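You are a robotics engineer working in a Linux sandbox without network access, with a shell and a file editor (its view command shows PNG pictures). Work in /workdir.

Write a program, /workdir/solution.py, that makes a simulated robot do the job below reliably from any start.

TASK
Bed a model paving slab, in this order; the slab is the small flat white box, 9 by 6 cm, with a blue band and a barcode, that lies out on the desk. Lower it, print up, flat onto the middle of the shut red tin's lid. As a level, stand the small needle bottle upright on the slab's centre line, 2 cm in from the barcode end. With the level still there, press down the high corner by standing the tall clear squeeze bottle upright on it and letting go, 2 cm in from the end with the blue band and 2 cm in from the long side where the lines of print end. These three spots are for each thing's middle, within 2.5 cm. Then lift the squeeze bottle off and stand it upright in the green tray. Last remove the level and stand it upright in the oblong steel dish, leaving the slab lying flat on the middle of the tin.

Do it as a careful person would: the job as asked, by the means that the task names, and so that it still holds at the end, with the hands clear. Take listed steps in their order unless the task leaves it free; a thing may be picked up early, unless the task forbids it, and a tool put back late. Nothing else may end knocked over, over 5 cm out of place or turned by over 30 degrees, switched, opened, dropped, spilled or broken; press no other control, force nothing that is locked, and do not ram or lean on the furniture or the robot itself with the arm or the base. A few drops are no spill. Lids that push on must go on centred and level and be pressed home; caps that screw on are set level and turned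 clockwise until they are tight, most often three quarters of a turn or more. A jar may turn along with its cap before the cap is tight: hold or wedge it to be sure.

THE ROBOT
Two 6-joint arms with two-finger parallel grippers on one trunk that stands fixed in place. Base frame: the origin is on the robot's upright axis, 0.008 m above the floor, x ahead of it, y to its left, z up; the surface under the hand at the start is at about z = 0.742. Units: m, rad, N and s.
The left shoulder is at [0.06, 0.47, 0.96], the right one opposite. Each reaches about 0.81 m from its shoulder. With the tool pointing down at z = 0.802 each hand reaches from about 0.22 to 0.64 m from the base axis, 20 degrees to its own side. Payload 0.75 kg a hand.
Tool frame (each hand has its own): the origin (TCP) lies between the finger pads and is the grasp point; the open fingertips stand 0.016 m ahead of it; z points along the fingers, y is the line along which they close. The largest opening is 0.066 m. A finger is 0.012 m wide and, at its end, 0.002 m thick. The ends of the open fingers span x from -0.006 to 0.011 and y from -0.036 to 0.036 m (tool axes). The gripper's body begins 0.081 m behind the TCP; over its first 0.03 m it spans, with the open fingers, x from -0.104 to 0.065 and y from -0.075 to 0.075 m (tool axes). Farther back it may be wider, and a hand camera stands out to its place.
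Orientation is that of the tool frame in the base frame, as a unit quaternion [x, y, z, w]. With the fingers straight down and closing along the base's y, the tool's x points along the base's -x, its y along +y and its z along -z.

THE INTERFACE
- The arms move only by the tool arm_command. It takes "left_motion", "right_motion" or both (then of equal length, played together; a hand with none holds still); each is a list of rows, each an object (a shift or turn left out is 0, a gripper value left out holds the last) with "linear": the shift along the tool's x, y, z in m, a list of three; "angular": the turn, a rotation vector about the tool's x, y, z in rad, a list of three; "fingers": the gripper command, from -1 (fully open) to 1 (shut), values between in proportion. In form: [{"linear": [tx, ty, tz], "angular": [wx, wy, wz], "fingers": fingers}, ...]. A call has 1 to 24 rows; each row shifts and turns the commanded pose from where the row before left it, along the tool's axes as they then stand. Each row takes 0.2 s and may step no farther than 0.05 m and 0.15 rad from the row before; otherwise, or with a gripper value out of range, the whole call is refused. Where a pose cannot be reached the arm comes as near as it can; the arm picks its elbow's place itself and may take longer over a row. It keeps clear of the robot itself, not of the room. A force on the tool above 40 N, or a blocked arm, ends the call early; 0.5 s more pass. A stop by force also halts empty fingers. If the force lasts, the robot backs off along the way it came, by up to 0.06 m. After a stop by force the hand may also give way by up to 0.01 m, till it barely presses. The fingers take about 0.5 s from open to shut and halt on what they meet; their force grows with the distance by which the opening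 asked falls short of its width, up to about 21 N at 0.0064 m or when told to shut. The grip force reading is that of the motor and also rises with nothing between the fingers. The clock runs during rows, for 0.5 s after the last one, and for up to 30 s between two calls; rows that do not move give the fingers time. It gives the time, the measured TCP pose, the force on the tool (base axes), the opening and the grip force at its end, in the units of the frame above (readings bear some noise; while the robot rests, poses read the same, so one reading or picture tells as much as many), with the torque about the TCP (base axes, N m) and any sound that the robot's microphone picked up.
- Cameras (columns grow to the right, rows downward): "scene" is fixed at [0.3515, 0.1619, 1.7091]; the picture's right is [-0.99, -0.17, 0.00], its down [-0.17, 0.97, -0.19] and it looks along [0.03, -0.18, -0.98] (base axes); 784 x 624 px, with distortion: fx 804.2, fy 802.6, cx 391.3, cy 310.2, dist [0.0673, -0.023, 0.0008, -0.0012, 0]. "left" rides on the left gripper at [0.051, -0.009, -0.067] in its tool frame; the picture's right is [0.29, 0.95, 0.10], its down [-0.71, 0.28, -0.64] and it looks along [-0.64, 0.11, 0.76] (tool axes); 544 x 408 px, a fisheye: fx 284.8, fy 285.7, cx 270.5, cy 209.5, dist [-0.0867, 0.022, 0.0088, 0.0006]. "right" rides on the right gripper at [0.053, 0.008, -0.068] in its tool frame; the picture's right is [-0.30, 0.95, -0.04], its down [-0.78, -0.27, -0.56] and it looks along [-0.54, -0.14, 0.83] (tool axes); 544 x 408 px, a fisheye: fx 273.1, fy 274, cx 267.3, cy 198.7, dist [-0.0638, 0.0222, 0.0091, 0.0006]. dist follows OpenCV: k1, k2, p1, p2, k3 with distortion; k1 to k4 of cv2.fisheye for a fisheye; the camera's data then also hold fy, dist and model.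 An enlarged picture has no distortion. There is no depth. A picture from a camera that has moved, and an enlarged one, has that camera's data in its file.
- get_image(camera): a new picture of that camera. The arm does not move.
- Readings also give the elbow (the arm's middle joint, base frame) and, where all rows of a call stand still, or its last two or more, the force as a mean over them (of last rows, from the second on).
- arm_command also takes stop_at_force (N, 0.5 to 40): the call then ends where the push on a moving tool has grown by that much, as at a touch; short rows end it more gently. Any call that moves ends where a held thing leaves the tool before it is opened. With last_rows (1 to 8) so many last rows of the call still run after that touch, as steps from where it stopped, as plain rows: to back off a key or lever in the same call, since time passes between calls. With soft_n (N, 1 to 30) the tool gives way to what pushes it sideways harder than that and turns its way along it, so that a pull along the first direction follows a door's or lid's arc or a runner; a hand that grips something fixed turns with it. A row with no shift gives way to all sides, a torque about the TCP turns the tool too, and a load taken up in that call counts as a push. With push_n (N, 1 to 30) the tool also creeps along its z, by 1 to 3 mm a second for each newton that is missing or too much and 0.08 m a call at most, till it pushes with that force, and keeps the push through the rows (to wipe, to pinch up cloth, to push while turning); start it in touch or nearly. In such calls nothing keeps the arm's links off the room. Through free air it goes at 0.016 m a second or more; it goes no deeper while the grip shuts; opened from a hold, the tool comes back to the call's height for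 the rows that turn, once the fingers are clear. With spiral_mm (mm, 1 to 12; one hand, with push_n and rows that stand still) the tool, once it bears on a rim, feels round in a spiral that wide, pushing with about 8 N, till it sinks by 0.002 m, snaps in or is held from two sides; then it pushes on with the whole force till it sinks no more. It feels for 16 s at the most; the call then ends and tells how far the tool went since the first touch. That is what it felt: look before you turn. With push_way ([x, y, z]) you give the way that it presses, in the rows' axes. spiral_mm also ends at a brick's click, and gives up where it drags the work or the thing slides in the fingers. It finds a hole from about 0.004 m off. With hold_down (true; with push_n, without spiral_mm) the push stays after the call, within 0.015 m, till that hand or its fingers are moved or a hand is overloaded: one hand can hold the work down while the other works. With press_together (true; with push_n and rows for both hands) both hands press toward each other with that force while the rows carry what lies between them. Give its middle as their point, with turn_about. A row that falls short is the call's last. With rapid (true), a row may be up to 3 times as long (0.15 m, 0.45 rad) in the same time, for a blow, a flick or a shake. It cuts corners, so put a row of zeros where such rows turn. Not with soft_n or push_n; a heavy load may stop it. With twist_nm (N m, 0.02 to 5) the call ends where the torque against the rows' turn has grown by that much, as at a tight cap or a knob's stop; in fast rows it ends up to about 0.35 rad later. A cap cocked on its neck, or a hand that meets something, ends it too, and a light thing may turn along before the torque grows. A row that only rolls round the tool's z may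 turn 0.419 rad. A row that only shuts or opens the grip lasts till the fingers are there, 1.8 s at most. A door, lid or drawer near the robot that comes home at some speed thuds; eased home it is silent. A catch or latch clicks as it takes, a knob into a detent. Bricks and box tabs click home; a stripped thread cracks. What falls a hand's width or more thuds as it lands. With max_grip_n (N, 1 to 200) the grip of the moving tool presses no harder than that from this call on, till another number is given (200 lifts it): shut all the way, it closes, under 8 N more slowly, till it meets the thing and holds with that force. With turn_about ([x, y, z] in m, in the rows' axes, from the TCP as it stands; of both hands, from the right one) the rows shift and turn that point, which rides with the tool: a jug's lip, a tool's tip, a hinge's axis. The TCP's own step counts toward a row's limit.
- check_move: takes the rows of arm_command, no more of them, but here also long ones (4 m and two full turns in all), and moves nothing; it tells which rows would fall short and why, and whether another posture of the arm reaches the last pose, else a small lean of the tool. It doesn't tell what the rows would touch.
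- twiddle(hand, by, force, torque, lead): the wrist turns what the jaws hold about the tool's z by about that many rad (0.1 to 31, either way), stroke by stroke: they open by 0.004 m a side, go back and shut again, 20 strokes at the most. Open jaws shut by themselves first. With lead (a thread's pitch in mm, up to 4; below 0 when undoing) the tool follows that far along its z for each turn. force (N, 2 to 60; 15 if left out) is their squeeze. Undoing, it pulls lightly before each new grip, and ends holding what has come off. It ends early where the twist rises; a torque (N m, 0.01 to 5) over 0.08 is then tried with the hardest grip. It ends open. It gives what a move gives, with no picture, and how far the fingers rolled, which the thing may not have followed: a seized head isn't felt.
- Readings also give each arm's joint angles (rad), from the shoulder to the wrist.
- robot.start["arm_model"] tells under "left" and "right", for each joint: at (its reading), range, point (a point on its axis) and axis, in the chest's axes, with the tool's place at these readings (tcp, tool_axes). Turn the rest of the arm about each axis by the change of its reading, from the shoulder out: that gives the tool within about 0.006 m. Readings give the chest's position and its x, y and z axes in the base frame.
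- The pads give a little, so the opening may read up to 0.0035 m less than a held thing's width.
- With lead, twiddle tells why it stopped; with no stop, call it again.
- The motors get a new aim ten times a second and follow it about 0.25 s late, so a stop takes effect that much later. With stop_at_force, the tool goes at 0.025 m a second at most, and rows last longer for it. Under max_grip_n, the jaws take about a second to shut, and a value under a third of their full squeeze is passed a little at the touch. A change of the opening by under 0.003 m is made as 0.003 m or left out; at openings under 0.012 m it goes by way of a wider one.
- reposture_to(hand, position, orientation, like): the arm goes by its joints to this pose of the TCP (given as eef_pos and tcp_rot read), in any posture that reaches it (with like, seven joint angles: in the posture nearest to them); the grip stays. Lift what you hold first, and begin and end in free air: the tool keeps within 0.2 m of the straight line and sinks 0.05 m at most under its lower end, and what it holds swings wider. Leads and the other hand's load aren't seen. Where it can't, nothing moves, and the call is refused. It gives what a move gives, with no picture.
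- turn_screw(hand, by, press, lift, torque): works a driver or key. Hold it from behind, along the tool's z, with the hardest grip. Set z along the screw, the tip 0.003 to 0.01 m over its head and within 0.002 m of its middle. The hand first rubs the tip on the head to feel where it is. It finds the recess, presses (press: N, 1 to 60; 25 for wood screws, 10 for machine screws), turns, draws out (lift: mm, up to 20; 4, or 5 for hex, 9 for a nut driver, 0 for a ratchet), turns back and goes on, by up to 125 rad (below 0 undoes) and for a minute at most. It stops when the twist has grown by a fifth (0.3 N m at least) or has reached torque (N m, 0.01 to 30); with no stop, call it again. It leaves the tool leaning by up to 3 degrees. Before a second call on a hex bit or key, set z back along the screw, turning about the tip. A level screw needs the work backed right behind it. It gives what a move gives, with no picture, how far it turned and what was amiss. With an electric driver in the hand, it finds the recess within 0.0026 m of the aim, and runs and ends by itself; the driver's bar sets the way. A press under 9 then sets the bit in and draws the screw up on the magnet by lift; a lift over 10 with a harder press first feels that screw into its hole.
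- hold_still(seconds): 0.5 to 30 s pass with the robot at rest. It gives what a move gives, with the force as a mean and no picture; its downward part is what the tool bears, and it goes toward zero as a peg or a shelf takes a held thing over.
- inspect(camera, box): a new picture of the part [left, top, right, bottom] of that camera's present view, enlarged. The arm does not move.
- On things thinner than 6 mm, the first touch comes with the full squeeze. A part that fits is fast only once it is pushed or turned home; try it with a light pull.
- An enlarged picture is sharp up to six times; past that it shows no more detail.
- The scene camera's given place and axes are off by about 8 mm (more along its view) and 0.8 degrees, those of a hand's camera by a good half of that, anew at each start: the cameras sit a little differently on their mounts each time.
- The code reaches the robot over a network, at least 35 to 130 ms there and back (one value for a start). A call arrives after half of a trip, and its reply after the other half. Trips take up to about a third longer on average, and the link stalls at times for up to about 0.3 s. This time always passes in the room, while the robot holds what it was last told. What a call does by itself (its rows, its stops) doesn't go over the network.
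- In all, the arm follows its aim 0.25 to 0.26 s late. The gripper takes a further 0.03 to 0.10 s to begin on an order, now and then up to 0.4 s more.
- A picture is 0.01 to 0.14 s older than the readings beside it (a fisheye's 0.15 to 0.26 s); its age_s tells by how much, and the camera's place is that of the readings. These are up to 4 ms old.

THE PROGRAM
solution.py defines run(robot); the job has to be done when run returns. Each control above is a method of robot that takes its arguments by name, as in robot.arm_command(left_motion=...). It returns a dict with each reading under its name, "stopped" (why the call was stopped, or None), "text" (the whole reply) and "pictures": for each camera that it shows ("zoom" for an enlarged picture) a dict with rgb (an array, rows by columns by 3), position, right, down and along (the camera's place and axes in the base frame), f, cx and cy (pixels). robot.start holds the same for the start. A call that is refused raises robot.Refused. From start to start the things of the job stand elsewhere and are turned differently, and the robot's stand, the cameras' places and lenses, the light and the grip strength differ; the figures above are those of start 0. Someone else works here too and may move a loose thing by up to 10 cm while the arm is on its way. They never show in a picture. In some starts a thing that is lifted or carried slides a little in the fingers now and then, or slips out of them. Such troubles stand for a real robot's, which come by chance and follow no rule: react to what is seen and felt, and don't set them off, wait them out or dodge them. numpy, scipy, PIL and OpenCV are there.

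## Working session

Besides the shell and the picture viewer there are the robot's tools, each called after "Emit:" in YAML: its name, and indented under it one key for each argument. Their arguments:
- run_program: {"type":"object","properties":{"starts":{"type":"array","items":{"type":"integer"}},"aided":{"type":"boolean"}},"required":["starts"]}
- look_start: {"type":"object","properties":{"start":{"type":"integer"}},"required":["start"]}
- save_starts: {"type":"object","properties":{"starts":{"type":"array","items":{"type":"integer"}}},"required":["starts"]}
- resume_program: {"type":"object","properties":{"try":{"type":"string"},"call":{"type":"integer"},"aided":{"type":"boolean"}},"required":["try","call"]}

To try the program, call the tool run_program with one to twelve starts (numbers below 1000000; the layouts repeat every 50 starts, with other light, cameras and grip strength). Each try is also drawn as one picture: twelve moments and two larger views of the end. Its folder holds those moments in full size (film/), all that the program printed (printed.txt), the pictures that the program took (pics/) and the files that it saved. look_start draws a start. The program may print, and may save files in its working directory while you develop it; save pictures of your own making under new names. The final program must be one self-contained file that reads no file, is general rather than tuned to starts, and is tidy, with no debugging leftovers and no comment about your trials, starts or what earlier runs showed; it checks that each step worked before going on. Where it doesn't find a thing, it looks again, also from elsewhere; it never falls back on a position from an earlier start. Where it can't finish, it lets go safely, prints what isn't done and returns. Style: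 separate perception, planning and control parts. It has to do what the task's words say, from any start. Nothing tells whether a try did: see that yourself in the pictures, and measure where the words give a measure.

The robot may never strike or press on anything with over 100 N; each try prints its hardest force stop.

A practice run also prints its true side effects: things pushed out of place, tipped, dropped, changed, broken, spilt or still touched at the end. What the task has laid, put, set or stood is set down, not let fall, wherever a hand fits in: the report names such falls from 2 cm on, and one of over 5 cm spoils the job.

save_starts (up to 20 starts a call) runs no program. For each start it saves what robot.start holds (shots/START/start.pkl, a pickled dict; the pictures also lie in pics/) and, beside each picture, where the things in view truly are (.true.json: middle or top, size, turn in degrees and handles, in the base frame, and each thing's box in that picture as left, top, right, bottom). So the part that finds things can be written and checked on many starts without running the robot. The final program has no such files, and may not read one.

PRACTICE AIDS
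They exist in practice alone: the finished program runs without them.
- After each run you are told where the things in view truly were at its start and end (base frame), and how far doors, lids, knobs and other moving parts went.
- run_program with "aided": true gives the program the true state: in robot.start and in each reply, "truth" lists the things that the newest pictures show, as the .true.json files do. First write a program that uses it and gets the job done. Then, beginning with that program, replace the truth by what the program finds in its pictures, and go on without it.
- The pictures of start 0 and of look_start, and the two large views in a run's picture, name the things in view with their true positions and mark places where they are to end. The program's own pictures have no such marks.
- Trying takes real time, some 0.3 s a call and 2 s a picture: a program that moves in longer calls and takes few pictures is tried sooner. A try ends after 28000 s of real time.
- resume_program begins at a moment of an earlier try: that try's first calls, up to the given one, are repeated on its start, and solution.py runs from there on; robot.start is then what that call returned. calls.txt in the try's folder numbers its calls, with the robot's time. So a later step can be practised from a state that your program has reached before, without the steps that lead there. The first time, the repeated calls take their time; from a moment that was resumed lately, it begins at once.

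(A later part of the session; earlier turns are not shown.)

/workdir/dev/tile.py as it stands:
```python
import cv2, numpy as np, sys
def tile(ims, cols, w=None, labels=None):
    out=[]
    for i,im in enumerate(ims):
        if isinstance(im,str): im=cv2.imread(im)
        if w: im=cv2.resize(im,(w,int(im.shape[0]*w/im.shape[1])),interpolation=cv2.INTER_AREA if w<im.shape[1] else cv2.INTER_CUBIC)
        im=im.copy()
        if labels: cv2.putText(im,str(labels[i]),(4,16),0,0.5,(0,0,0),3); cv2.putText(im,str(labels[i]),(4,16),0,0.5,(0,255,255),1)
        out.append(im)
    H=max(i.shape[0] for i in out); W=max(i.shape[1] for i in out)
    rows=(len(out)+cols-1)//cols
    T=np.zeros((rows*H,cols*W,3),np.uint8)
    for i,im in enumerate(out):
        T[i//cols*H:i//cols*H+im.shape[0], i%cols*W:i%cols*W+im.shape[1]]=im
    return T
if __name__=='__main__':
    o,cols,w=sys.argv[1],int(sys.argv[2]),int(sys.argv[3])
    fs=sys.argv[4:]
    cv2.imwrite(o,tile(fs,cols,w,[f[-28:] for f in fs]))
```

View /workdir/view/a.png

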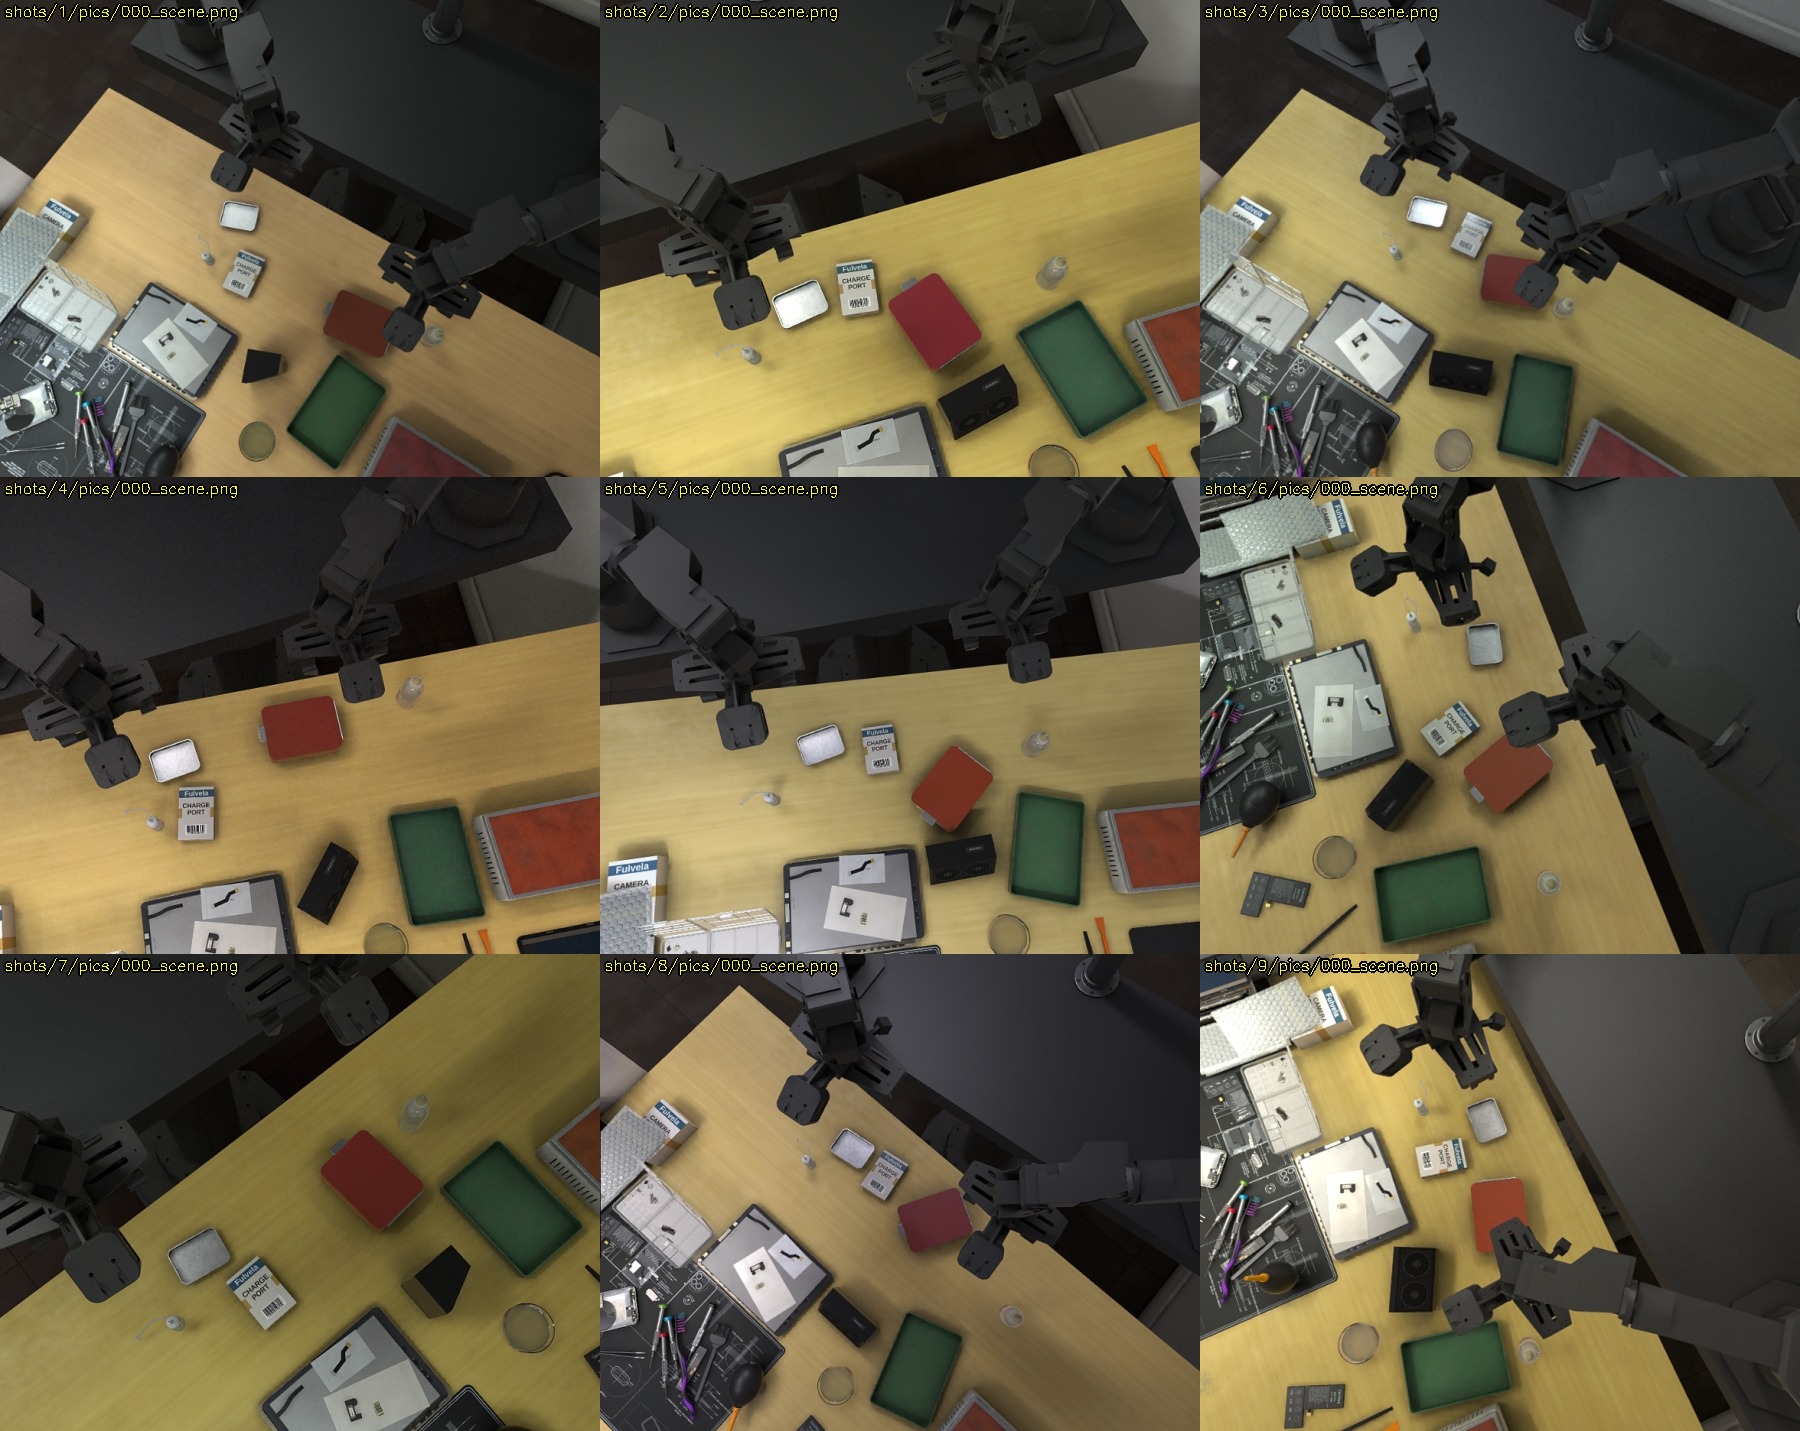

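```bash
cd /workdir && cat > dev/common.py <<'E'
import json,pickle,numpy as np
def truth(s):
    T={}
    for c in ['scene','left','right']:
        for t in json.load(open(f'/workdir/shots/{s}/pics/000_{c}.true.json'))['things']:
            T.setdefault(t['name'],{}).update(t if 'centre' in t else {'top':t.get('top'),'topyaw':t.get('yaw')})
    return T
def start(s): return pickle.load(open(f'/workdir/shots/{s}/start.pkl','rb'))
E
python3 - <<'E'
import sys; sys.path.insert(0,'dev')
from common import *
for s in range(40):
    T=truth(s); S=start(s)
    def g(n):
        t=T.get(n)
        if not t: return '      None        '
        c=t.get('centre') or t.get('top'); return '%5.2f %5.2f %4d |'%(c[0],c[1],t.get('yaw',t.get('topyaw')))
    p=S['pictures']['scene']
    print('%2d'%s,*[g(n) for n in ['boxed charge port','red battery tin','needle cap','squeeze bottle','steel parts dish','green ready tray','black desk speaker']],np.round(p['position'],2),int(p['f']),np.round(S['left_eef_pos'],2),np.round(S['right_eef_pos'],2))
print(start(13)['text'])
print(set(n for s in range(40) for n in truth(s)))
print({(c,start(s)['pictures'][c]['rgb'].shape,start(s)['pictures'][c].get('model')) for s in range(40) for c in ['scene','left','right']})
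E
python3 dev/tile.py view/a.png 3 600 shots/13/pics/000_{scene,left,right}.png
```

```text
 0  0.39 -0.03  106 |  0.38  0.10  129 |  0.46 -0.13   86 |  0.39  0.23  -57 |  0.38 -0.15  103 |  0.63  0.25   89 |  0.61  0.07  119 | [0.35 0.16 1.71] 804 [0.42 0.25 0.99] [ 0.39 -0.16  0.97]
 1  0.50 -0.11   96 |  0.47  0.16    6 |  0.51 -0.19   74 |  0.42  0.29   74 |  0.39 -0.19  109 |  0.64  0.20   84 |  0.64  0.04  140 | [0.59 0.13 1.72] 600 [0.4  0.21 0.97] [ 0.33 -0.12  1.  ]
 2  0.40 -0.03   78 |  0.50  0.07  -77 |  0.44 -0.22   81 |  0.49  0.27  107 |  0.39 -0.12   94 |  0.64  0.25   97 |       None         [ 0.69 -0.06  1.68] 748 [0.31 0.17 1.06] [ 0.39 -0.16  0.98]
 3  0.35  0.00   96 |  0.39  0.14 -157 |  0.47 -0.11   83 |  0.39  0.25  -53 |  0.35 -0.11  108 |  0.58  0.29  108 |  0.60  0.14  111 | [0.61 0.19 1.7 ] 585 [0.37 0.19 1.  ] [ 0.35 -0.07  1.02]
 4  0.45 -0.19   74 |  0.36  0.02   -7 |  0.45 -0.26   67 |  0.36  0.23  -43 |  0.35 -0.21   92 |  0.65  0.16   80 |  0.63 -0.02  133 | [ 0.64 -0.1   1.74] 728 [0.34 0.09 0.97] [ 0.35 -0.23  1.02]
 5  0.41 -0.07   87 |  0.51  0.04   39 |  0.47 -0.28  104 |  0.47  0.21   87 |  0.38 -0.18   99 |  0.65  0.18   69 |  0.64  0.03   89 | [ 0.63 -0.07  1.69] 658 [0.33 0.13 0.99] [ 0.35 -0.22  1.02]
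 6  0.45 -0.04  109 |  0.38  0.07  112 |  0.46 -0.25  106 |  0.37  0.27  -85 |  0.34 -0.17   79 |  0.56  0.22   83 |       None         [0.43 0.2  1.68] 697 [0.28 0.09 1.05] [ 0.38 -0.16  0.98]
 7  0.48 -0.14   94 |  0.45  0.09  -82 |  0.45 -0.26   91 |  0.40  0.20  -88 |  0.38 -0.18   84 |  0.60  0.23   94 |  0.62  0.07  133 | [ 0.58 -0.15  1.71] 833 [0.28 0.07 1.06] [ 0.35 -0.23  1.07]
 8  0.36 -0.13   92 |  0.38  0.01   54 |  0.43 -0.27   82 |  0.45  0.24   17 |  0.35 -0.22   92 |  0.64  0.15  101 |  0.64 -0.02   84 | [0.49 0.06 1.71] 610 [0.34 0.1  0.99] [ 0.31 -0.18  1.08]
 9  0.43 -0.10   75 |  0.38  0.05  159 |  0.42 -0.21   85 |  0.44  0.29  146 |  0.32 -0.13   84 |  0.57  0.25   75 |  0.57  0.08   61 | [0.4  0.16 1.72] 651 [0.38 0.17 0.98] [ 0.32 -0.14  1.04]
10  0.38 -0.05   88 |  0.36  0.08 -116 |  0.50 -0.21   91 |  0.46  0.31   72 |  0.41 -0.15  111 |  0.60  0.28   89 |  0.61  0.10  137 | [0.61 0.25 1.68] 610 [0.33 0.14 1.06] [ 0.33 -0.12  1.04]
11  0.44 -0.19   79 |  0.36  0.04  128 |  0.36 -0.30   86 |  0.29  0.19 -120 |  0.33 -0.19   81 |  0.55  0.20   93 |  0.57  0.04   77 | [0.49 0.12 1.7 ] 631 [0.35 0.04 0.99] [ 0.34 -0.25  1.04]
12  0.40  0.00   86 |  0.41  0.15  115 |  0.46 -0.14   94 |  0.33  0.34 -176 |  0.35 -0.14   92 |  0.59  0.26   79 |       None         [0.32 0.13 1.75] 656 [0.47 0.35 1.01] [ 0.39 -0.14  0.97]
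13  0.57  0.70  146 |  0.36  0.76   71 |       None          0.22  0.97   90 |  0.52  0.62  149 |  0.42  1.06  151 |       None         [0.7  0.27 2.21] 867 [0.17 0.81 1.05] [0.29 0.02 0.94]
14  0.52 -0.02  101 |  0.47  0.10  155 |  0.46 -0.22  105 |  0.42  0.27  -52 |  0.38 -0.15   73 |  0.63  0.25   72 |  0.63  0.08   40 | [0.54 0.21 1.69] 607 [0.37 0.2  0.99] [ 0.33 -0.13  1.02]
15  0.47 -0.00  100 |  0.41  0.12  150 |  0.45 -0.12  101 |  0.30  0.27 -158 |  0.35 -0.14  108 |  0.58  0.25   91 |  0.60  0.08  120 | [0.56 0.33 1.67] 623 [0.32 0.15 1.06] [ 0.33 -0.13  1.02]
16  0.31 -0.06   92 |  0.31  0.10    9 |  0.29 -0.26   90 |  0.40  0.15  109 |  0.31 -0.18   97 |  0.55  0.23   86 |  0.53  0.06   93 | [ 0.12 -0.22  1.69] 782 [0.33 0.12 1.03] [ 0.36 -0.22  1.05]
17  0.49 -0.12   93 |  0.48  0.05  126 |  0.44 -0.25   74 |  0.38  0.19  179 |  0.39 -0.14   84 |  0.64  0.24  104 |  0.64  0.08   83 | [0.37 0.3  2.04] 824 [0.33 0.14 1.01] [ 0.32 -0.16  1.03]
18  0.45 -0.05  101 |  0.34  0.05   92 |  0.38 -0.14  106 |  0.33  0.22 -127 |  0.31 -0.15   74 |  0.53  0.25  102 |       None         [0.06 0.06 2.03] 833 [0.32 0.15 1.02] [ 0.4  -0.13  0.97]
19  0.46 -0.01   85 |  0.42  0.11   58 |  0.40 -0.23   96 |  0.39  0.24  -63 |  0.39 -0.15   83 |  0.65  0.26   95 |  0.65  0.09  149 | [0.58 0.02 1.73] 658 [0.31 0.16 1.07] [ 0.33 -0.12  1.04]
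20  0.49 -0.14   81 |  0.43  0.02   72 |  0.49 -0.20   77 |  0.39  0.14  151 |  0.37 -0.19   68 |  0.65  0.18   81 |  0.63  0.01   84 | [0.84 0.01 1.98] 833 [0.38 0.17 1.  ] [ 0.32 -0.15  1.  ]
21  0.37 -0.02   70 |  0.43  0.10   26 |  0.40 -0.20   96 |  0.34  0.29    4 |  0.34 -0.14   93 |  0.59  0.24  101 |  0.59  0.08   90 | [0.48 0.06 1.7 ] 634 [0.43 0.27 0.97] [ 0.28 -0.07  1.03]
22  0.71  0.49  144 |  0.47  0.56   94 |  0.76  0.38  117 |  0.31  0.63  -63 |  0.65  0.38  123 |  0.54  0.83  144 |       None         [0.44 0.52 1.84] 833 [0.37 0.38 1.01] [0.29 0.03 0.95]
23  0.51 -0.11   91 |  0.46  0.12  107 |  0.48 -0.18   86 |  0.39  0.27  -18 |  0.39 -0.14  105 |  0.61  0.26   81 |  0.63  0.10   43 | [0.34 0.16 1.69] 779 [0.33 0.12 1.04] [ 0.32 -0.16  1.06]
24  0.43 -0.02   95 |  0.38  0.15   51 |  0.41 -0.14   88 |  0.38  0.34 -172 |  0.31 -0.14  103 |  0.57  0.26   86 |  0.55  0.08   30 | [ 0.62 -0.12  1.7 ] 841 [0.3  0.18 1.07] [ 0.34 -0.1   0.99]
25  0.49 -0.01  105 |  0.33  0.13   80 |  0.51 -0.12  104 |  0.40  0.27  -83 |  0.41 -0.09  109 |  0.61  0.34   92 |       None         [ 0.38 -0.02  1.74] 653 [0.26 0.12 1.07] [ 0.33 -0.13  0.99]
26  0.35 -0.03   74 |  0.51  0.01  -44 |  0.43 -0.22   78 |  0.39  0.20  -68 |  0.40 -0.13   81 |  0.67  0.25   90 |  0.65  0.08  119 | [0.57 0.06 1.76] 587 [0.32 0.16 1.05] [ 0.33 -0.12  1.01]
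27  0.43 -0.04  115 |  0.47  0.12  103 |  0.51 -0.17  101 |  0.40  0.19 -109 |  0.40 -0.17  112 |  0.59  0.27   95 |  0.62  0.11  101 | [0.65 0.05 1.69] 678 [0.31 0.17 1.06] [ 0.34 -0.1   0.98]
28  0.49 -0.04  104 |  0.41  0.19  176 |  0.53 -0.12   95 |  0.32  0.30  105 |  0.40 -0.11   83 |  0.62  0.29  106 |  0.63  0.13   82 | [0.64 0.06 1.71] 694 [0.32 0.15 1.04] [ 0.34 -0.11  1.  ]
29  0.42  0.03   98 |  0.49  0.14   93 |  0.53 -0.23   84 |  0.36  0.20  136 |  0.40 -0.10   89 |  0.62  0.31   85 |  0.63  0.15   86 | [ 0.55 -0.14  1.71] 730 [0.41 0.24 0.97] [ 0.34 -0.08  0.97]
30  0.45 -0.09   99 |  0.42  0.04  -51 |  0.48 -0.14   91 |  0.49  0.16   18 |  0.38 -0.18   75 |  0.63  0.21   81 |  0.63  0.03  116 | [0.59 0.2  1.7 ] 602 [0.32 0.15 1.01] [ 0.32 -0.15  1.02]
31  0.55  0.70  131 |  0.44  0.77  -61 |  0.64  0.58  139 |  0.29  0.92  -67 |  0.50  0.59  140 |  0.44  1.04  134 |       None         [0.54 0.78 1.91] 833 [0.34 0.37 1.03] [0.35 0.   0.98]
32  0.45 -0.06   98 |  0.44  0.09   51 |  0.41 -0.22   86 |  0.44  0.21 -145 |  0.37 -0.14   84 |  0.63  0.24   84 |  0.63  0.08   78 | [0.48 0.04 1.72] 580 [0.46 0.25 0.96] [ 0.38 -0.18  1.  ]
33  0.45  0.64  152 |  0.39  0.78  -49 |  0.61  0.55  149 |  0.20  0.80   90 |  0.53  0.57  146 |  0.38  0.99  136 |       None         [0.29 0.43 1.88] 833 [0.3  0.47 0.98] [0.28 0.05 0.96]
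34  0.51 -0.02   72 |  0.40  0.08   99 |  0.44 -0.23   81 |  0.36  0.21 -127 |  0.36 -0.11  106 |  0.61  0.28   86 |  0.63  0.11  135 | [0.27 0.08 1.74] 867 [0.38 0.17 0.99] [ 0.26 -0.13  1.08]
35  0.48 -0.07   76 |  0.37  0.08  -34 |  0.39 -0.24   78 |  0.34  0.19   65 |  0.37 -0.15  106 |  0.57  0.27   97 |  0.60  0.11  125 | [ 0.68 -0.12  2.04] 841 [0.27 0.1  1.06] [ 0.31 -0.17  1.05]
36  0.45 -0.02   92 |  0.42  0.13  -83 |  0.56 -0.14   83 |  0.35  0.33 -178 |  0.41 -0.12  100 |  0.62  0.29  114 |  0.63  0.14  131 | [0.57 0.01 1.72] 750 [0.38 0.24 1.04] [ 0.34 -0.11  1.04]
37  0.40 -0.27   89 |  0.36 -0.04  -17 |  0.41 -0.37   96 |  0.47  0.08   98 |  0.30 -0.23   77 |  0.58  0.15   76 |  0.56 -0.01  120 | [ 0.64 -0.16  1.69] 737 [0.35 0.04 0.99] [ 0.31 -0.33  1.01]
38  0.51  0.13   93 |  0.33  0.10  -84 |  0.48  0.01   79 |  0.37  0.26  -67 |  0.40 -0.09   79 |  0.58  0.33   97 |  0.61  0.17  100 | [0.77 0.03 1.99] 849 [0.38 0.28 0.99] [ 0.35 -0.02  0.99]
39  0.38 -0.02   95 |  0.42  0.10    4 |  0.48 -0.07  111 |  0.29  0.26  139 |  0.36 -0.12   85 |  0.55  0.30  111 |  0.58  0.15  116 | [0.66 0.18 1.68] 606 [0.32 0.15 1.05] [ 0.27 -0.1   1.07]
clock: 0.0
left_eef_pos: [0.1742, 0.8112, 1.0485]
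left_tcp_rot: [0.001, 1.0, -0.004, -0.002]
left_ft_force: [0.6, 0.6, 0.4]
left_wrist_torque: [0.02, 0.0, 0.01]
left_gripper_width: 0.066
left_grip_force: 0.0
left_joint angles: [-1.246, 0.009, 0.0, 1.6, -0.002, 1.543, -1.25]
left_elbow: [0.0799, 0.5291, 1.2591]
right_eef_pos: [0.2882, 0.0183, 0.9392]
right_tcp_rot: [0.0, 1.0, -0.008, -0.004]
right_ft_force: [0.3, 0.1, 0.0]
right_wrist_torque: [0.05, 0.01, 0.0]
right_gripper_width: 0.066
right_grip_force: 0.0
right_joint angles: [1.133, 0.721, 0.0, 0.873, 0.0, 1.566, 1.131]
right_elbow: [0.163, -0.2501, 1.146]
chest position: [-0.0, -0.0, 0.9599]
chest axes: [[1.0, 0.0, 0.0], [0.0, 1.0, 0.0], [0.0, 0.0, 1.0]]
{'boxed charge port', 'squeeze bottle', 'large box lid', 'small parts bag', 'glass solvent dish', 'needle cap', 'tablet housing', 'screen warming plate', 'small box lid', 'battery tin lid', 'nozzle cap', 'needle bottle', 'black flex cable', 'steel parts dish', 'black desk speaker', 'earpiece speaker', 'green ready tray', 'red battery tin', 'tablet screen'}
{('scene', (624, 784, 3), 'radial'), ('right', (408, 544, 3), 'fisheye'), ('left', (408, 544, 3), 'fisheye')}
```

View /workdir/view/a.png

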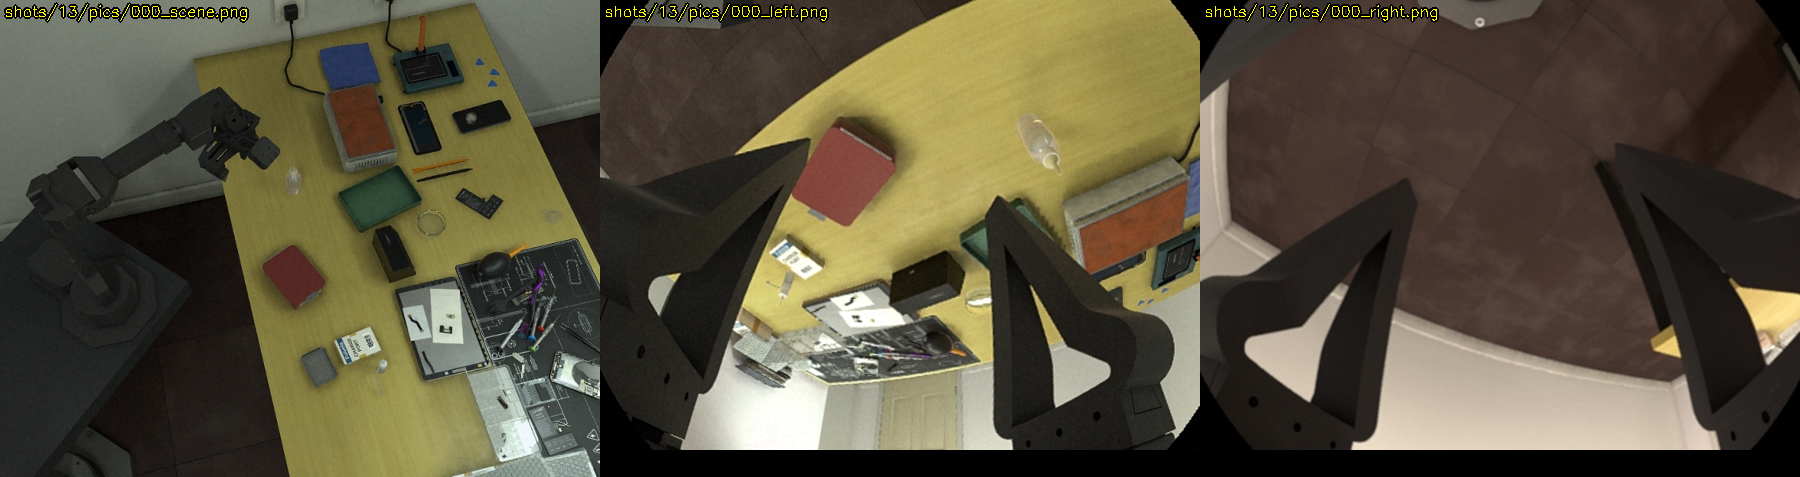

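```bash
cd /workdir && cat > solution.py <<'E'
import numpy as np, pickle, time
from scipy.spatial.transform import Rotation as Rot
LOG=[]
def down(yaw): return Rot.from_euler('z',yaw).as_matrix()@np.diag([-1.,1,-1])
def run(robot):
    st={'r':robot.start}
    def log(tag,r):
        LOG.append((tag,r)); 
        if 'left_eef_pos' in r: st['r']=r
        return r
    log('start',robot.start)
    T={t['name']:t for t in robot.start['truth'] if 'centre' in t} if isinstance(robot.start['truth'],list) else None
    print(type(robot.start['truth']), dir(robot))
    cmd={h:(np.array(robot.start[h+'_eef_pos']),Rot.from_quat(robot.start[h+'_tcp_rot']).as_matrix()) for h in ['left','right']}
    def move(h,p,R,step=0.04,**kw):
        p0,R0=cmd[h]; p=np.array(p,float)
        rv=Rot.from_matrix(R0.T@R).as_rotvec()
        n=int(max(1,np.ceil(np.linalg.norm(p-p0)/step),np.ceil(np.linalg.norm(rv)/0.14)))
        rows=[];Rc=R0
        for i in range(n):
            rows.append({'linear':(Rc.T@(p-p0)/n).tolist(),'angular':(rv/n).tolist()}); Rc=Rc@Rot.from_rotvec(rv/n).as_matrix()
        t=time.time()
        r=log('move',robot.arm_command(**{h+'_motion':rows},**kw))
        cmd[h]=(p,R); r['cmd']=(h,p,R)
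        Rm=Rot.from_quat(r[h+'_tcp_rot']).as_matrix()
        print(h,np.round(p,4),'err mm',np.round((r[h+'_eef_pos']-p)*1e3,1),'deg',np.round(np.degrees(Rot.from_matrix(Rm@R.T).as_rotvec()),1),r[h+'_ft_force'],r['stopped'],list(r['pictures']),r['clock'],round(time.time()-t,1))
        return r
    r=move('left',[0.30,0.5,1.0],down(0))
    print(r['text'])
    move('right',[0.30,-0.5,1.0],down(0))
    r=log('img',robot.get_image(camera='scene')); print(r['text'], r.keys())
    for n in ['boxed charge port','needle bottle','squeeze bottle','steel parts dish','battery tin lid']:
        b=[t for t in r['truth'] if t['name']==n and 'box' in t][0]['box']
        cx,cy=(b[0]+b[2])/2,(b[1]+b[3])/2
        w=66 if 'tin' not in n else 100
        z=log('zoom',robot.inspect(camera='scene',box=[int(cx-w),int(cy-w*.8),int(cx+w),int(cy+w*.8)]))
        print(z['text'],{k:(v if k!='rgb' else v.shape) for k,v in z['pictures']['zoom'].items()})
    s=T['boxed charge port']; c=np.array(s['centre']); yaw=np.radians(s['yaw']-90)
    move('right',[c[0],c[1],0.97],down(yaw))
    for dz in [0.15,0.10,0.06,0.045]:
        move('right',c+[0,0,dz],down(yaw)); log('img',robot.get_image(camera='right'))
    for d in [0.002,0.004,0.006,0.004,0.002,0,-0.002,0]:
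        move('right',c+[0,d,0.045],down(yaw))
    log('img',robot.get_image(camera='right'))
    z=log('zoom',robot.inspect(camera='right',box=[136,50,408,254]))
    print(z['text'],{k:(v if k!='rgb' else v.shape) for k,v in z['pictures']['zoom'].items()})
    move('right',c+[0,0,0.16],down(yaw))
    c=np.array(T['needle cap']['centre'])
    move('right',c+[0,0,0.11],down(0));log('img',robot.get_image(camera='right'))
    move('right',c+[0,0,0.06],down(0));log('img',robot.get_image(camera='right'))
    move('right',[0.30,-0.4,1.0],down(0))
    for f in [0,1,-1]:
        r=log('move',robot.arm_command(right_motion=[{'fingers':f}])); print(r['text']); log('img',robot.get_image(camera='right'))
    print(robot.check_move(left_motion=[{'linear':[-0.3,0,0.2]},{'linear':[-0.1,0,0]},{'linear':[-0.1,0,0]}])['text'])
    c=np.array(T['nozzle cap']['centre'])
    move('left',c+[0,0,0.12],down(0));log('img',robot.get_image(camera='left'))
    move('left',c+[0,0,0.06],down(0));log('img',robot.get_image(camera='left'))
    pickle.dump([(t,dict(r,pictures={k:dict(v) for k,v in r['pictures'].items()} if t!='move' else {})) for t,r in LOG],open('log.pkl','wb'))
E
```

```text
(no output)
```

Emit:
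run_program:
  starts: [0]
  aided: true

```text
start 0: the program crashed; ended at 5 s after 3 calls; force stops 0; side effects: none; picture: runs/003_start0/film.png
truly, at the start (base frame, m): boxed charge port middle [0.39, -0.031, 0.75], turned 106.0 degrees; red battery tin middle [0.375, 0.095, 0.76], turned 129.0 degrees; needle bottle middle [0.447, -0.158, 0.766], turned 86.0 degrees; squeeze bottle middle [0.385, 0.229, 0.785], turned -57.0 degrees; green ready tray top [0.626, 0.246, 0.743], turned 89.0 degrees; steel parts dish top [0.38, -0.151, 0.743], turned 103.0 degrees; nozzle cap middle [0.385, 0.229, 0.837], turned -57.0 degrees; needle cap middle [0.455, -0.134, 0.801], turned 86.0 degrees; steel parts dish middle [0.38, -0.151, 0.748], turned 103.0 degrees; battery tin lid middle [0.376, 0.097, 0.779], turned to -0.0 degrees (shut 0.0, open 100.0); black flex cable middle [0.608, -0.1, 0.758], turned 101.0 degrees; small parts bag middle [0.611, -0.098, 0.757], its own corners [[0.632, -0.14, 0.756], [0.638, -0.061, 0.756], [0.59, -0.057, 0.756], [0.584, -0.136, 0.756]], 100% lying open; green ready tray middle [0.626, 0.246, 0.752], turned 89.0 degrees; large box lid middle [0.659, -0.298, 0.817], turned to 103.9 degrees (shut 0.0, open 104.0); black desk speaker middle [0.61, 0.071, 0.772], turned 119.0 degrees; tablet screen middle [0.659, -0.12, 0.754], turned 89.0 degrees
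truly, at the end (base frame, m): boxed charge port middle [0.39, -0.031, 0.75], turned 106.0 degrees; red battery tin middle [0.375, 0.095, 0.76], turned 129.0 degrees; needle bottle middle [0.447, -0.158, 0.766], turned 86.0 degrees; squeeze bottle middle [0.385, 0.229, 0.785], turned -57.0 degrees; green ready tray top [0.626, 0.246, 0.743], turned 89.0 degrees; steel parts dish top [0.38, -0.151, 0.743], turned 103.0 degrees; nozzle cap middle [0.385, 0.229, 0.837], turned -57.0 degrees; sealed box of camera glasses middle [0.598, -0.472, 0.764], turned 89.0 degrees; screen warming plate cord middle [0.534, 0.687, 0.757]; screen warming plate plug middle [0.538, 0.792, 0.862], turned -1.0 degrees; screen warming plate middle [0.635, 0.443, 0.773], turned 89.0 degrees; small box lid middle [0.658, -0.392, 0.818], turned to 103.9 degrees (shut 0.0, open 104.0); bubble-wrapped screen middle [0.672, -0.479, 0.809], turned 93.0 degrees; steel parts dish middle [0.38, -0.151, 0.748], turned 103.0 degrees; needle cap middle [0.455, -0.134, 0.801], turned 86.0 degrees; large box lid middle [0.659, -0.298, 0.817], turned to 103.9 degrees (shut 0.0, open 104.0)
truly, parts that move: battery tin lid turns from 0 (shut) to 100 (open) degrees: -0 at the start, -0 to -0 on the way, -0 at the end; large box lid turns from 0 (shut) to 104 (open) degrees: 103.9 at the start, 103.9 to 103.9 on the way, 103.9 at the end; small box lid turns from 0 (shut) to 104 (open) degrees: 103.9 at the start, 103.9 to 103.9 on the way, 103.9 at the end
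<class 'list'> ['Refused', '__class__', '__copy__', '__deepcopy__', '__delattr__', '__dict__', '__dir__', '__doc__', '__eq__', '__firstlineno__', '__format__', '__ge__', '__getattr__', '__getattribute__', '__getstate__', '__gt__', '__hash__', '__init__', '__init_subclass__', '__le__', '__lt__', '__module__', '__ne__', '__new__', '__reduce__', '__reduce_ex__', '__repr__', '__setattr__', '__sizeof__', '__static_attributes__', '__str__', '__subclasshook__', '__weakref__', '_answer', '_n', 'start']
left [0.3 0.5 1. ] err mm [ 1.2 -2.6 -2.3] deg [-0.3  0.2 -0.2] [12.4, 1.1, 1.6] None [] 2.0 1.2
clock: 2.0
left_eef_pos: [0.3012, 0.4974, 0.9977]
left_tcp_rot: [0.002, 1.0, -0.003, -0.002]
left_ft_force: [12.4, 1.1, 1.6]
left_wrist_torque: [0.08, -0.33, 0.02]
left_gripper_width: 0.0659
left_grip_force: 0.0
left_joint angles: [-0.119, -0.358, 0.0, 2.145, 0.005, 1.36, -0.124]
left_elbow: [0.0109, 0.464, 1.2618]
right_eef_pos: [0.3872, -0.1576, 0.9746]
right_tcp_rot: [-0.001, 1.0, -0.005, -0.003]
right_ft_force: [-4.6, -5.6, -2.4]
right_wrist_torque: [0.32, -0.2, 0.01]
right_gripper_width: 0.0659
right_grip_force: 0.1
right_joint angles: [0.763, 0.349, 0.0, 1.379, -0.002, 1.428, 0.761]
right_elbow: [0.1749, -0.3599, 1.2211]
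left joints allow a turn about the tool's z of: [2.793, -3.142]
chest position: [0.0, 0.0002, 0.9598]
chest axes: [[1.0, 0.0, 0.0], [0.0, 1.0, 0.0], [0.0, 0.0, 1.0]]
right [ 0.3 -0.5  1. ] err mm [ 2.9  1.  -2.6] deg [0.7 0.  0.2] [11.5, -1.1, 1.7] None [] 4.4 1.5
taken dict_keys(['stopped', 'text', 'taken', 'truth', 'pictures'])
Traceback (most recent call last):
  File "solution.py", line 33, in run
    b=[t for t in r['truth'] if t['name']==n and 'box' in t][0]['box']
      ~~~~~~~~~~~~~~~~~~~~~~~~~~~~~~~~~~~~~~~~~~~~~~~~~~~~~~^^^
IndexError: list index out of range
```

```bash
cd /workdir && ls runs/003_start0 runs/003_start0/pics && python3 - <<'E'
s=open('solution.py').read()
s=s.replace("""        b=[t for t in r['truth'] if t['name']==n and 'box' in t][0]['box']
        cx,cy=(b[0]+b[2])/2,(b[1]+b[3])/2
""","""        P=r['pictures']['scene']; d=np.array(T[n]['centre'])-P['position']; cx=P['cx']+P['f']*(d@P['right'])/(d@P['along']); cy=P['cy']+P['f']*(d@P['down'])/(d@P['along'])
""")
open('solution.py','w').write(s)
E
```

```text
runs/003_start0:
calls.txt
film
film.png
pics
printed.txt
solution.py

runs/003_start0/pics:
000_left.json
000_left.png
000_right.json
000_right.png
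000_scene.json
000_scene.png
003_scene.json
003_scene.png
```

Emit:
run_program:
  starts: [0]
  aided: true

```text
start 0: the program ran to its end; ended at 32 s after 44 calls; force stops 0; side effects: none; picture: runs/004_start0/film.png
truly, at the start (base frame, m): boxed charge port middle [0.39, -0.031, 0.75], turned 106.0 degrees; red battery tin middle [0.375, 0.095, 0.76], turned 129.0 degrees; needle bottle middle [0.447, -0.158, 0.766], turned 86.0 degrees; squeeze bottle middle [0.385, 0.229, 0.785], turned -57.0 degrees; green ready tray top [0.626, 0.246, 0.743], turned 89.0 degrees; steel parts dish top [0.38, -0.151, 0.743], turned 103.0 degrees; nozzle cap middle [0.385, 0.229, 0.837], turned -57.0 degrees; needle cap middle [0.455, -0.134, 0.801], turned 86.0 degrees; steel parts dish middle [0.38, -0.151, 0.748], turned 103.0 degrees; battery tin lid middle [0.376, 0.097, 0.779], turned to -0.0 degrees (shut 0.0, open 100.0); black flex cable middle [0.608, -0.1, 0.758], turned 101.0 degrees; small parts bag middle [0.611, -0.098, 0.757], its own corners [[0.632, -0.14, 0.756], [0.638, -0.061, 0.756], [0.59, -0.057, 0.756], [0.584, -0.136, 0.756]], 100% lying open; green ready tray middle [0.626, 0.246, 0.752], turned 89.0 degrees; large box lid middle [0.659, -0.298, 0.817], turned to 103.9 degrees (shut 0.0, open 104.0); black desk speaker middle [0.61, 0.071, 0.772], turned 119.0 degrees; tablet screen middle [0.659, -0.12, 0.754], turned 89.0 degrees
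truly, at the end (base frame, m): boxed charge port middle [0.39, -0.031, 0.75], turned 106.0 degrees; red battery tin middle [0.375, 0.095, 0.76], turned 129.0 degrees; needle bottle middle [0.447, -0.158, 0.766], turned 86.0 degrees; squeeze bottle middle [0.385, 0.229, 0.785], turned -57.0 degrees; green ready tray top [0.626, 0.246, 0.743], turned 89.0 degrees; steel parts dish top [0.38, -0.151, 0.743], turned 103.0 degrees; nozzle cap middle [0.385, 0.229, 0.837], turned -57.0 degrees; battery tin lid middle [0.376, 0.097, 0.779], turned to -0.0 degrees (shut 0.0, open 100.0); green ready tray middle [0.626, 0.246, 0.752], turned 89.0 degrees; black desk speaker middle [0.61, 0.071, 0.772], turned 119.0 degrees; screen warming plate middle [0.635, 0.443, 0.773], turned 89.0 degrees; steel parts dish middle [0.38, -0.151, 0.748], turned 103.0 degrees; needle cap middle [0.455, -0.134, 0.801], turned 86.0 degrees; sealed box of camera glasses middle [0.598, -0.472, 0.764], turned 89.0 degrees; glass solvent dish middle [0.734, 0.135, 0.754], turned 140.0 degrees; small box lid middle [0.658, -0.392, 0.818], turned to 103.9 degrees (shut 0.0, open 104.0)
truly, parts that move: battery tin lid turns from 0 (shut) to 100 (open) degrees: -0 at the start, -0 to -0 on the way, -0 at the end; large box lid turns from 0 (shut) to 104 (open) degrees: 103.9 at the start, 103.9 to 103.9 on the way, 103.9 at the end; small box lid turns from 0 (shut) to 104 (open) degrees: 103.9 at the start, 103.9 to 103.9 on the way, 103.9 at the end
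an force: [10.97, 3.89, 0.41]
right_wrist_torque: [0.19, -0.39, -0.01]
right_gripper_width: 0.0331
right_grip_force: 0.1
right_joint angles: [0.281, -0.33, 0.0, 2.119, 0.01, 1.354, 0.279]
right_elbow: [0.021, -0.4809, 1.263]
right joints allow a turn about the tool's z of: [2.793, -3.316]
chest position: [0.0, 0.0002, 0.9598]
chest axes: [[1.0, 0.0, 0.0], [0.0, 1.0, 0.0], [0.0, 0.0, 1.0]]
clock: 27.3
left_eef_pos: [0.3004, 0.4986, 0.9976]
left_tcp_rot: [0.0, 1.0, -0.003, -0.002]
left_ft_force: [11.7, 0.9, 2.0]
left_mean force: [11.69, 0.23, 1.34]
left_wrist_torque: [0.1, -0.34, 0.0]
left_gripper_width: 0.0659
left_grip_force: 0.1
left_joint angles: [-0.124, -0.36, 0.0, 2.147, 0.007, 1.36, -0.127]
left_elbow: [0.0109, 0.464, 1.2618]
right_eef_pos: [0.3017, -0.3985, 0.9991]
right_tcp_rot: [0.001, 1.0, 0.004, -0.001]
right_ft_force: [10.6, 3.8, 0.5]
right_mean force: [11.04, 3.57, 0.52]
right_wrist_torque: [0.2, -0.4, -0.05]
right_gripper_width: 0.0
right_grip_force: 16.8
right_joint angles: [0.281, -0.332, 0.0, 2.119, 0.01, 1.356, 0.279]
right_elbow: [0.0202, -0.481, 1.263]
right joints allow a turn about the tool's z of: [2.793, -3.316]
chest position: [0.0, 0.0002, 0.9598]
chest axes: [[1.0, 0.0, 0.0], [0.0, 1.0, 0.0], [0.0, 0.0, 1.0]]
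clock: 28.6
left_eef_pos: [0.3004, 0.4986, 0.9976]
left_tcp_rot: [0.0, 1.0, -0.003, -0.002]
left_ft_force: [11.9, 0.7, 1.9]
left_mean force: [11.9, 0.33, 1.45]
left_wrist_torque: [0.11, -0.31, 0.02]
left_gripper_width: 0.0659
left_grip_force: 0.0
left_joint angles: [-0.124, -0.36, 0.0, 2.147, 0.007, 1.36, -0.127]
left_elbow: [0.0109, 0.464, 1.2618]
right_eef_pos: [0.301, -0.3985, 0.999]
right_tcp_rot: [0.001, 1.0, 0.005, -0.003]
right_ft_force: [7.7, 3.2, -1.8]
right_mean force: [8.58, 3.28, -1.04]
right_wrist_torque: [0.16, -0.4, -0.01]
right_gripper_width: 0.0659
right_grip_force: 0.0
right_joint angles: [0.281, -0.332, 0.0, 2.119, 0.01, 1.358, 0.279]
right_elbow: [0.0202, -0.481, 1.263]
right joints allow a turn about the tool's z of: [2.793, -3.316]
chest position: [0.0, 0.0002, 0.9598]
chest axes: [[1.0, 0.0, 0.0], [0.0, 1.0, 0.0], [0.0, 0.0, 1.0]]
left hand would fall short: row 2, 3 (row 2: joint 2 at its end (1 is at the shoulder); short by 0.039 m and 0.0 rad; no clear posture reaches the last pose from here)
left [0.385 0.229 0.957] err mm [-1.5  3.7  2.3] deg [-0.2 -0.5  0.1] [-10.5, 8.3, -3.5] None [] 31.0 1.2
left [0.385 0.229 0.897] err mm [ 2.3 -0.2  7.1] deg [-0.5 -0.7  0.1] [2.4, -1.4, 5.2] None [] 32.1 0.5
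```

```bash
cd /workdir && R=runs/004_start0; ls $R $R/pics | grep -v json | tr '\n' ' '; grep -E "err mm|position'" $R/printed.txt | cut -c1-420; python3 dev/tile.py view/a.png 3 600 $R/pics/*zoom.png
```

```text
runs/004_start0: calls.txt film film.png log.pkl pics printed.txt solution.py  runs/004_start0/pics: 000_left.png 000_right.png 000_scene.png 003_scene.png 004_zoom.png 005_zoom.png 006_zoom.png 007_zoom.png 008_zoom.png 011_right.png 014_right.png 016_right.png 018_right.png 028_right.png 029_zoom.png 033_right.png 035_right.png 038_right.png 041_right.png 043_right.png 046_left.png 048_left.png left [0.3 0.5 1. ] err mm [ 1.2 -2.6 -2.3] deg [-0.3  0.2 -0.2] [12.4, 1.1, 1.6] None [] 2.0 1.1
right [ 0.3 -0.5  1. ] err mm [ 2.9  1.  -2.6] deg [0.7 0.  0.2] [11.5, -1.1, 1.7] None [] 4.4 1.3
5.93 times; it has an f, cx and cy of its own {'position': array([0.3515, 0.1619, 1.7091]), 'right': array([-0.9855, -0.1694,  0.    ]), 'down': array([-0.1664,  0.9683, -0.1862]), 'along': array([ 0.0315, -0.1835, -0.9825]), 'f': 4769.9, 'cx': 423.1, 'cy': 387.3, 'age_s': 0.049, 'rgb': (630, 784, 3)}
5.95 times; it has an f, cx and cy of its own {'position': array([0.3515, 0.1619, 1.7091]), 'right': array([-0.9855, -0.1694,  0.    ]), 'down': array([-0.1664,  0.9683, -0.1862]), 'along': array([ 0.0315, -0.1835, -0.9825]), 'f': 4785.6, 'cx': 589.6, 'cy': 1044.7, 'age_s': 0.026, 'rgb': (630, 784, 3)}
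5.97 times; it has an f, cx and cy of its own {'position': array([0.3515, 0.1619, 1.7091]), 'right': array([-0.9855, -0.1694,  0.    ]), 'down': array([-0.1664,  0.9683, -0.1862]), 'along': array([ 0.0315, -0.1835, -0.9825]), 'f': 4797.2, 'cx': 630.9, 'cy': -913.5, 'age_s': 0.037, 'rgb': (630, 784, 3)}
5.94 times; it has an f, cx and cy of its own {'position': array([0.3515, 0.1619, 1.7091]), 'right': array([-0.9855, -0.1694,  0.    ]), 'down': array([-0.1664,  0.9683, -0.1862]), 'along': array([ 0.0315, -0.1835, -0.9825]), 'f': 4779.8, 'cx': 274.9, 'cy': 931.5, 'age_s': 0.047, 'rgb': (630, 784, 3)}
3.92 times; it has an f, cx and cy of its own {'position': array([0.3515, 0.1619, 1.7091]), 'right': array([-0.9855, -0.1694,  0.    ]), 'down': array([-0.1664,  0.9683, -0.1862]), 'along': array([ 0.0315, -0.1835, -0.9825]), 'f': 3156.0, 'cx': 439.7, 'cy': -44.8, 'age_s': 0.024, 'rgb': (630, 784, 3)}
right [ 0.39  -0.031  0.97 ] err mm [ 0.9 -3.2  4.1] deg [-0.1 -0.4 -0.1] [-17.1, -23.2, -7.7] None [] 8.2 1.7
right [ 0.39  -0.031  0.9  ] err mm [ 1.3 -2.3  2.3] deg [-0.3 -0.  -0.3] [7.5, 9.0, 3.9] None [] 9.2 0.6
right [ 0.39  -0.031  0.85 ] err mm [ 2.5 -0.9  8.7] deg [ 0.2 -0.4 -0.3] [3.2, 2.4, 4.9] None [] 10.3 0.6
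right [ 0.39  -0.031  0.81 ] err mm [ 2.5 -0.8  9.5] deg [ 0.2 -0.4 -0.3] [2.7, 3.2, 5.4] None [] 11.2 0.5
right [ 0.39  -0.031  0.795] err mm [ 2.7 -0.4  8. ] deg [ 0.2 -0.4 -0.3] [3.1, 4.9, 5.5] None [] 12.2 0.5
right [ 0.39  -0.029  0.795] err mm [ 2.4 -2.4  3.8] deg [ 0.  -0.3 -0.3] [-14.2, -20.5, 1.7] None [] 13.1 0.4
right [ 0.39  -0.027  0.795] err mm [ 2.8 -2.3  4.1] deg [ 0.  -0.3 -0.3] [-14.0, -19.8, 3.5] None [] 13.9 0.5
right [ 0.39  -0.025  0.795] err mm [ 2.9 -2.5  3.9] deg [ 0.  -0.3 -0.3] [-13.8, -19.7, 1.3] None [] 14.7 0.4
right [ 0.39  -0.027  0.795] err mm [2.4 0.  3.9] deg [ 0.  -0.3 -0.3] [0.0, -2.6, 3.1] None [] 15.5 0.4
right [ 0.39  -0.029  0.795] err mm [1.3 0.6 1.7] deg [-0.3 -0.  -0.3] [6.5, 9.2, 2.8] None [] 16.3 0.7
right [ 0.39  -0.031  0.795] err mm [ 0.1  1.1 -1.4] deg [-0.6  0.  -0.3] [7.8, 11.2, 1.4] None [] 17.1 0.5
right [ 0.39  -0.033  0.795] err mm [-1.2 -0.6 -6.1] deg [-1.   0.3 -0.3] [9.3, 14.6, -1.2] None [] 17.9 0.5
right [ 0.39  -0.031  0.795] err mm [-1.3 -2.8 -6.3] deg [-1.   0.3 -0.3] [-5.4, -7.4, -1.4] None [] 18.7 0.5
1.56 times; it has an f, cx and cy of its own {'position': array([ 0.3362, -0.0399,  0.8588]), 'right': array([0.033 , 0.9992, 0.0233]), 'down': array([ 0.83  , -0.0403,  0.5563]), 'along': array([ 0.5569,  0.0009, -0.8306]), 'f': 425.2, 'cx': 260.0, 'cy': 372.4, 'age_s': 0.235, 'rgb': (544, 544, 3)}
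right [ 0.39  -0.031  0.91 ] err mm [ -0.9  -1.8 -21.5] deg [-1.9  1.  -0.4] [-0.1, -1.8, -7.0] None [] 20.1 0.7
right [ 0.455 -0.134  0.911] err mm [  0.    1.8 -12. ] deg [-0.9  1.3  0.3] [18.0, 15.6, -2.0] None [] 21.5 0.8
right [ 0.455 -0.134  0.861] err mm [ 1.6  2.2 10.2] deg [ 0.3 -0.3  0.2] [2.9, 2.9, 4.8] None [] 22.6 0.6
right [ 0.3 -0.4  1. ] err mm [ 3.   2.8 -0.8] deg [ 0.5 -0.1  0. ] [11.2, 4.6, 2.1] None [] 25.2 1.4
left [0.385 0.229 0.957] err mm [-1.5  3.7  2.3] deg [-0.2 -0.5  0.1] [-10.5, 8.3, -3.5] None [] 31.0 1.2
left [0.385 0.229 0.897] err mm [ 2.3 -0.2  7.1] deg [-0.5 -0.7  0.1] [2.4, -1.4, 5.2] None [] 32.1 0.5
```

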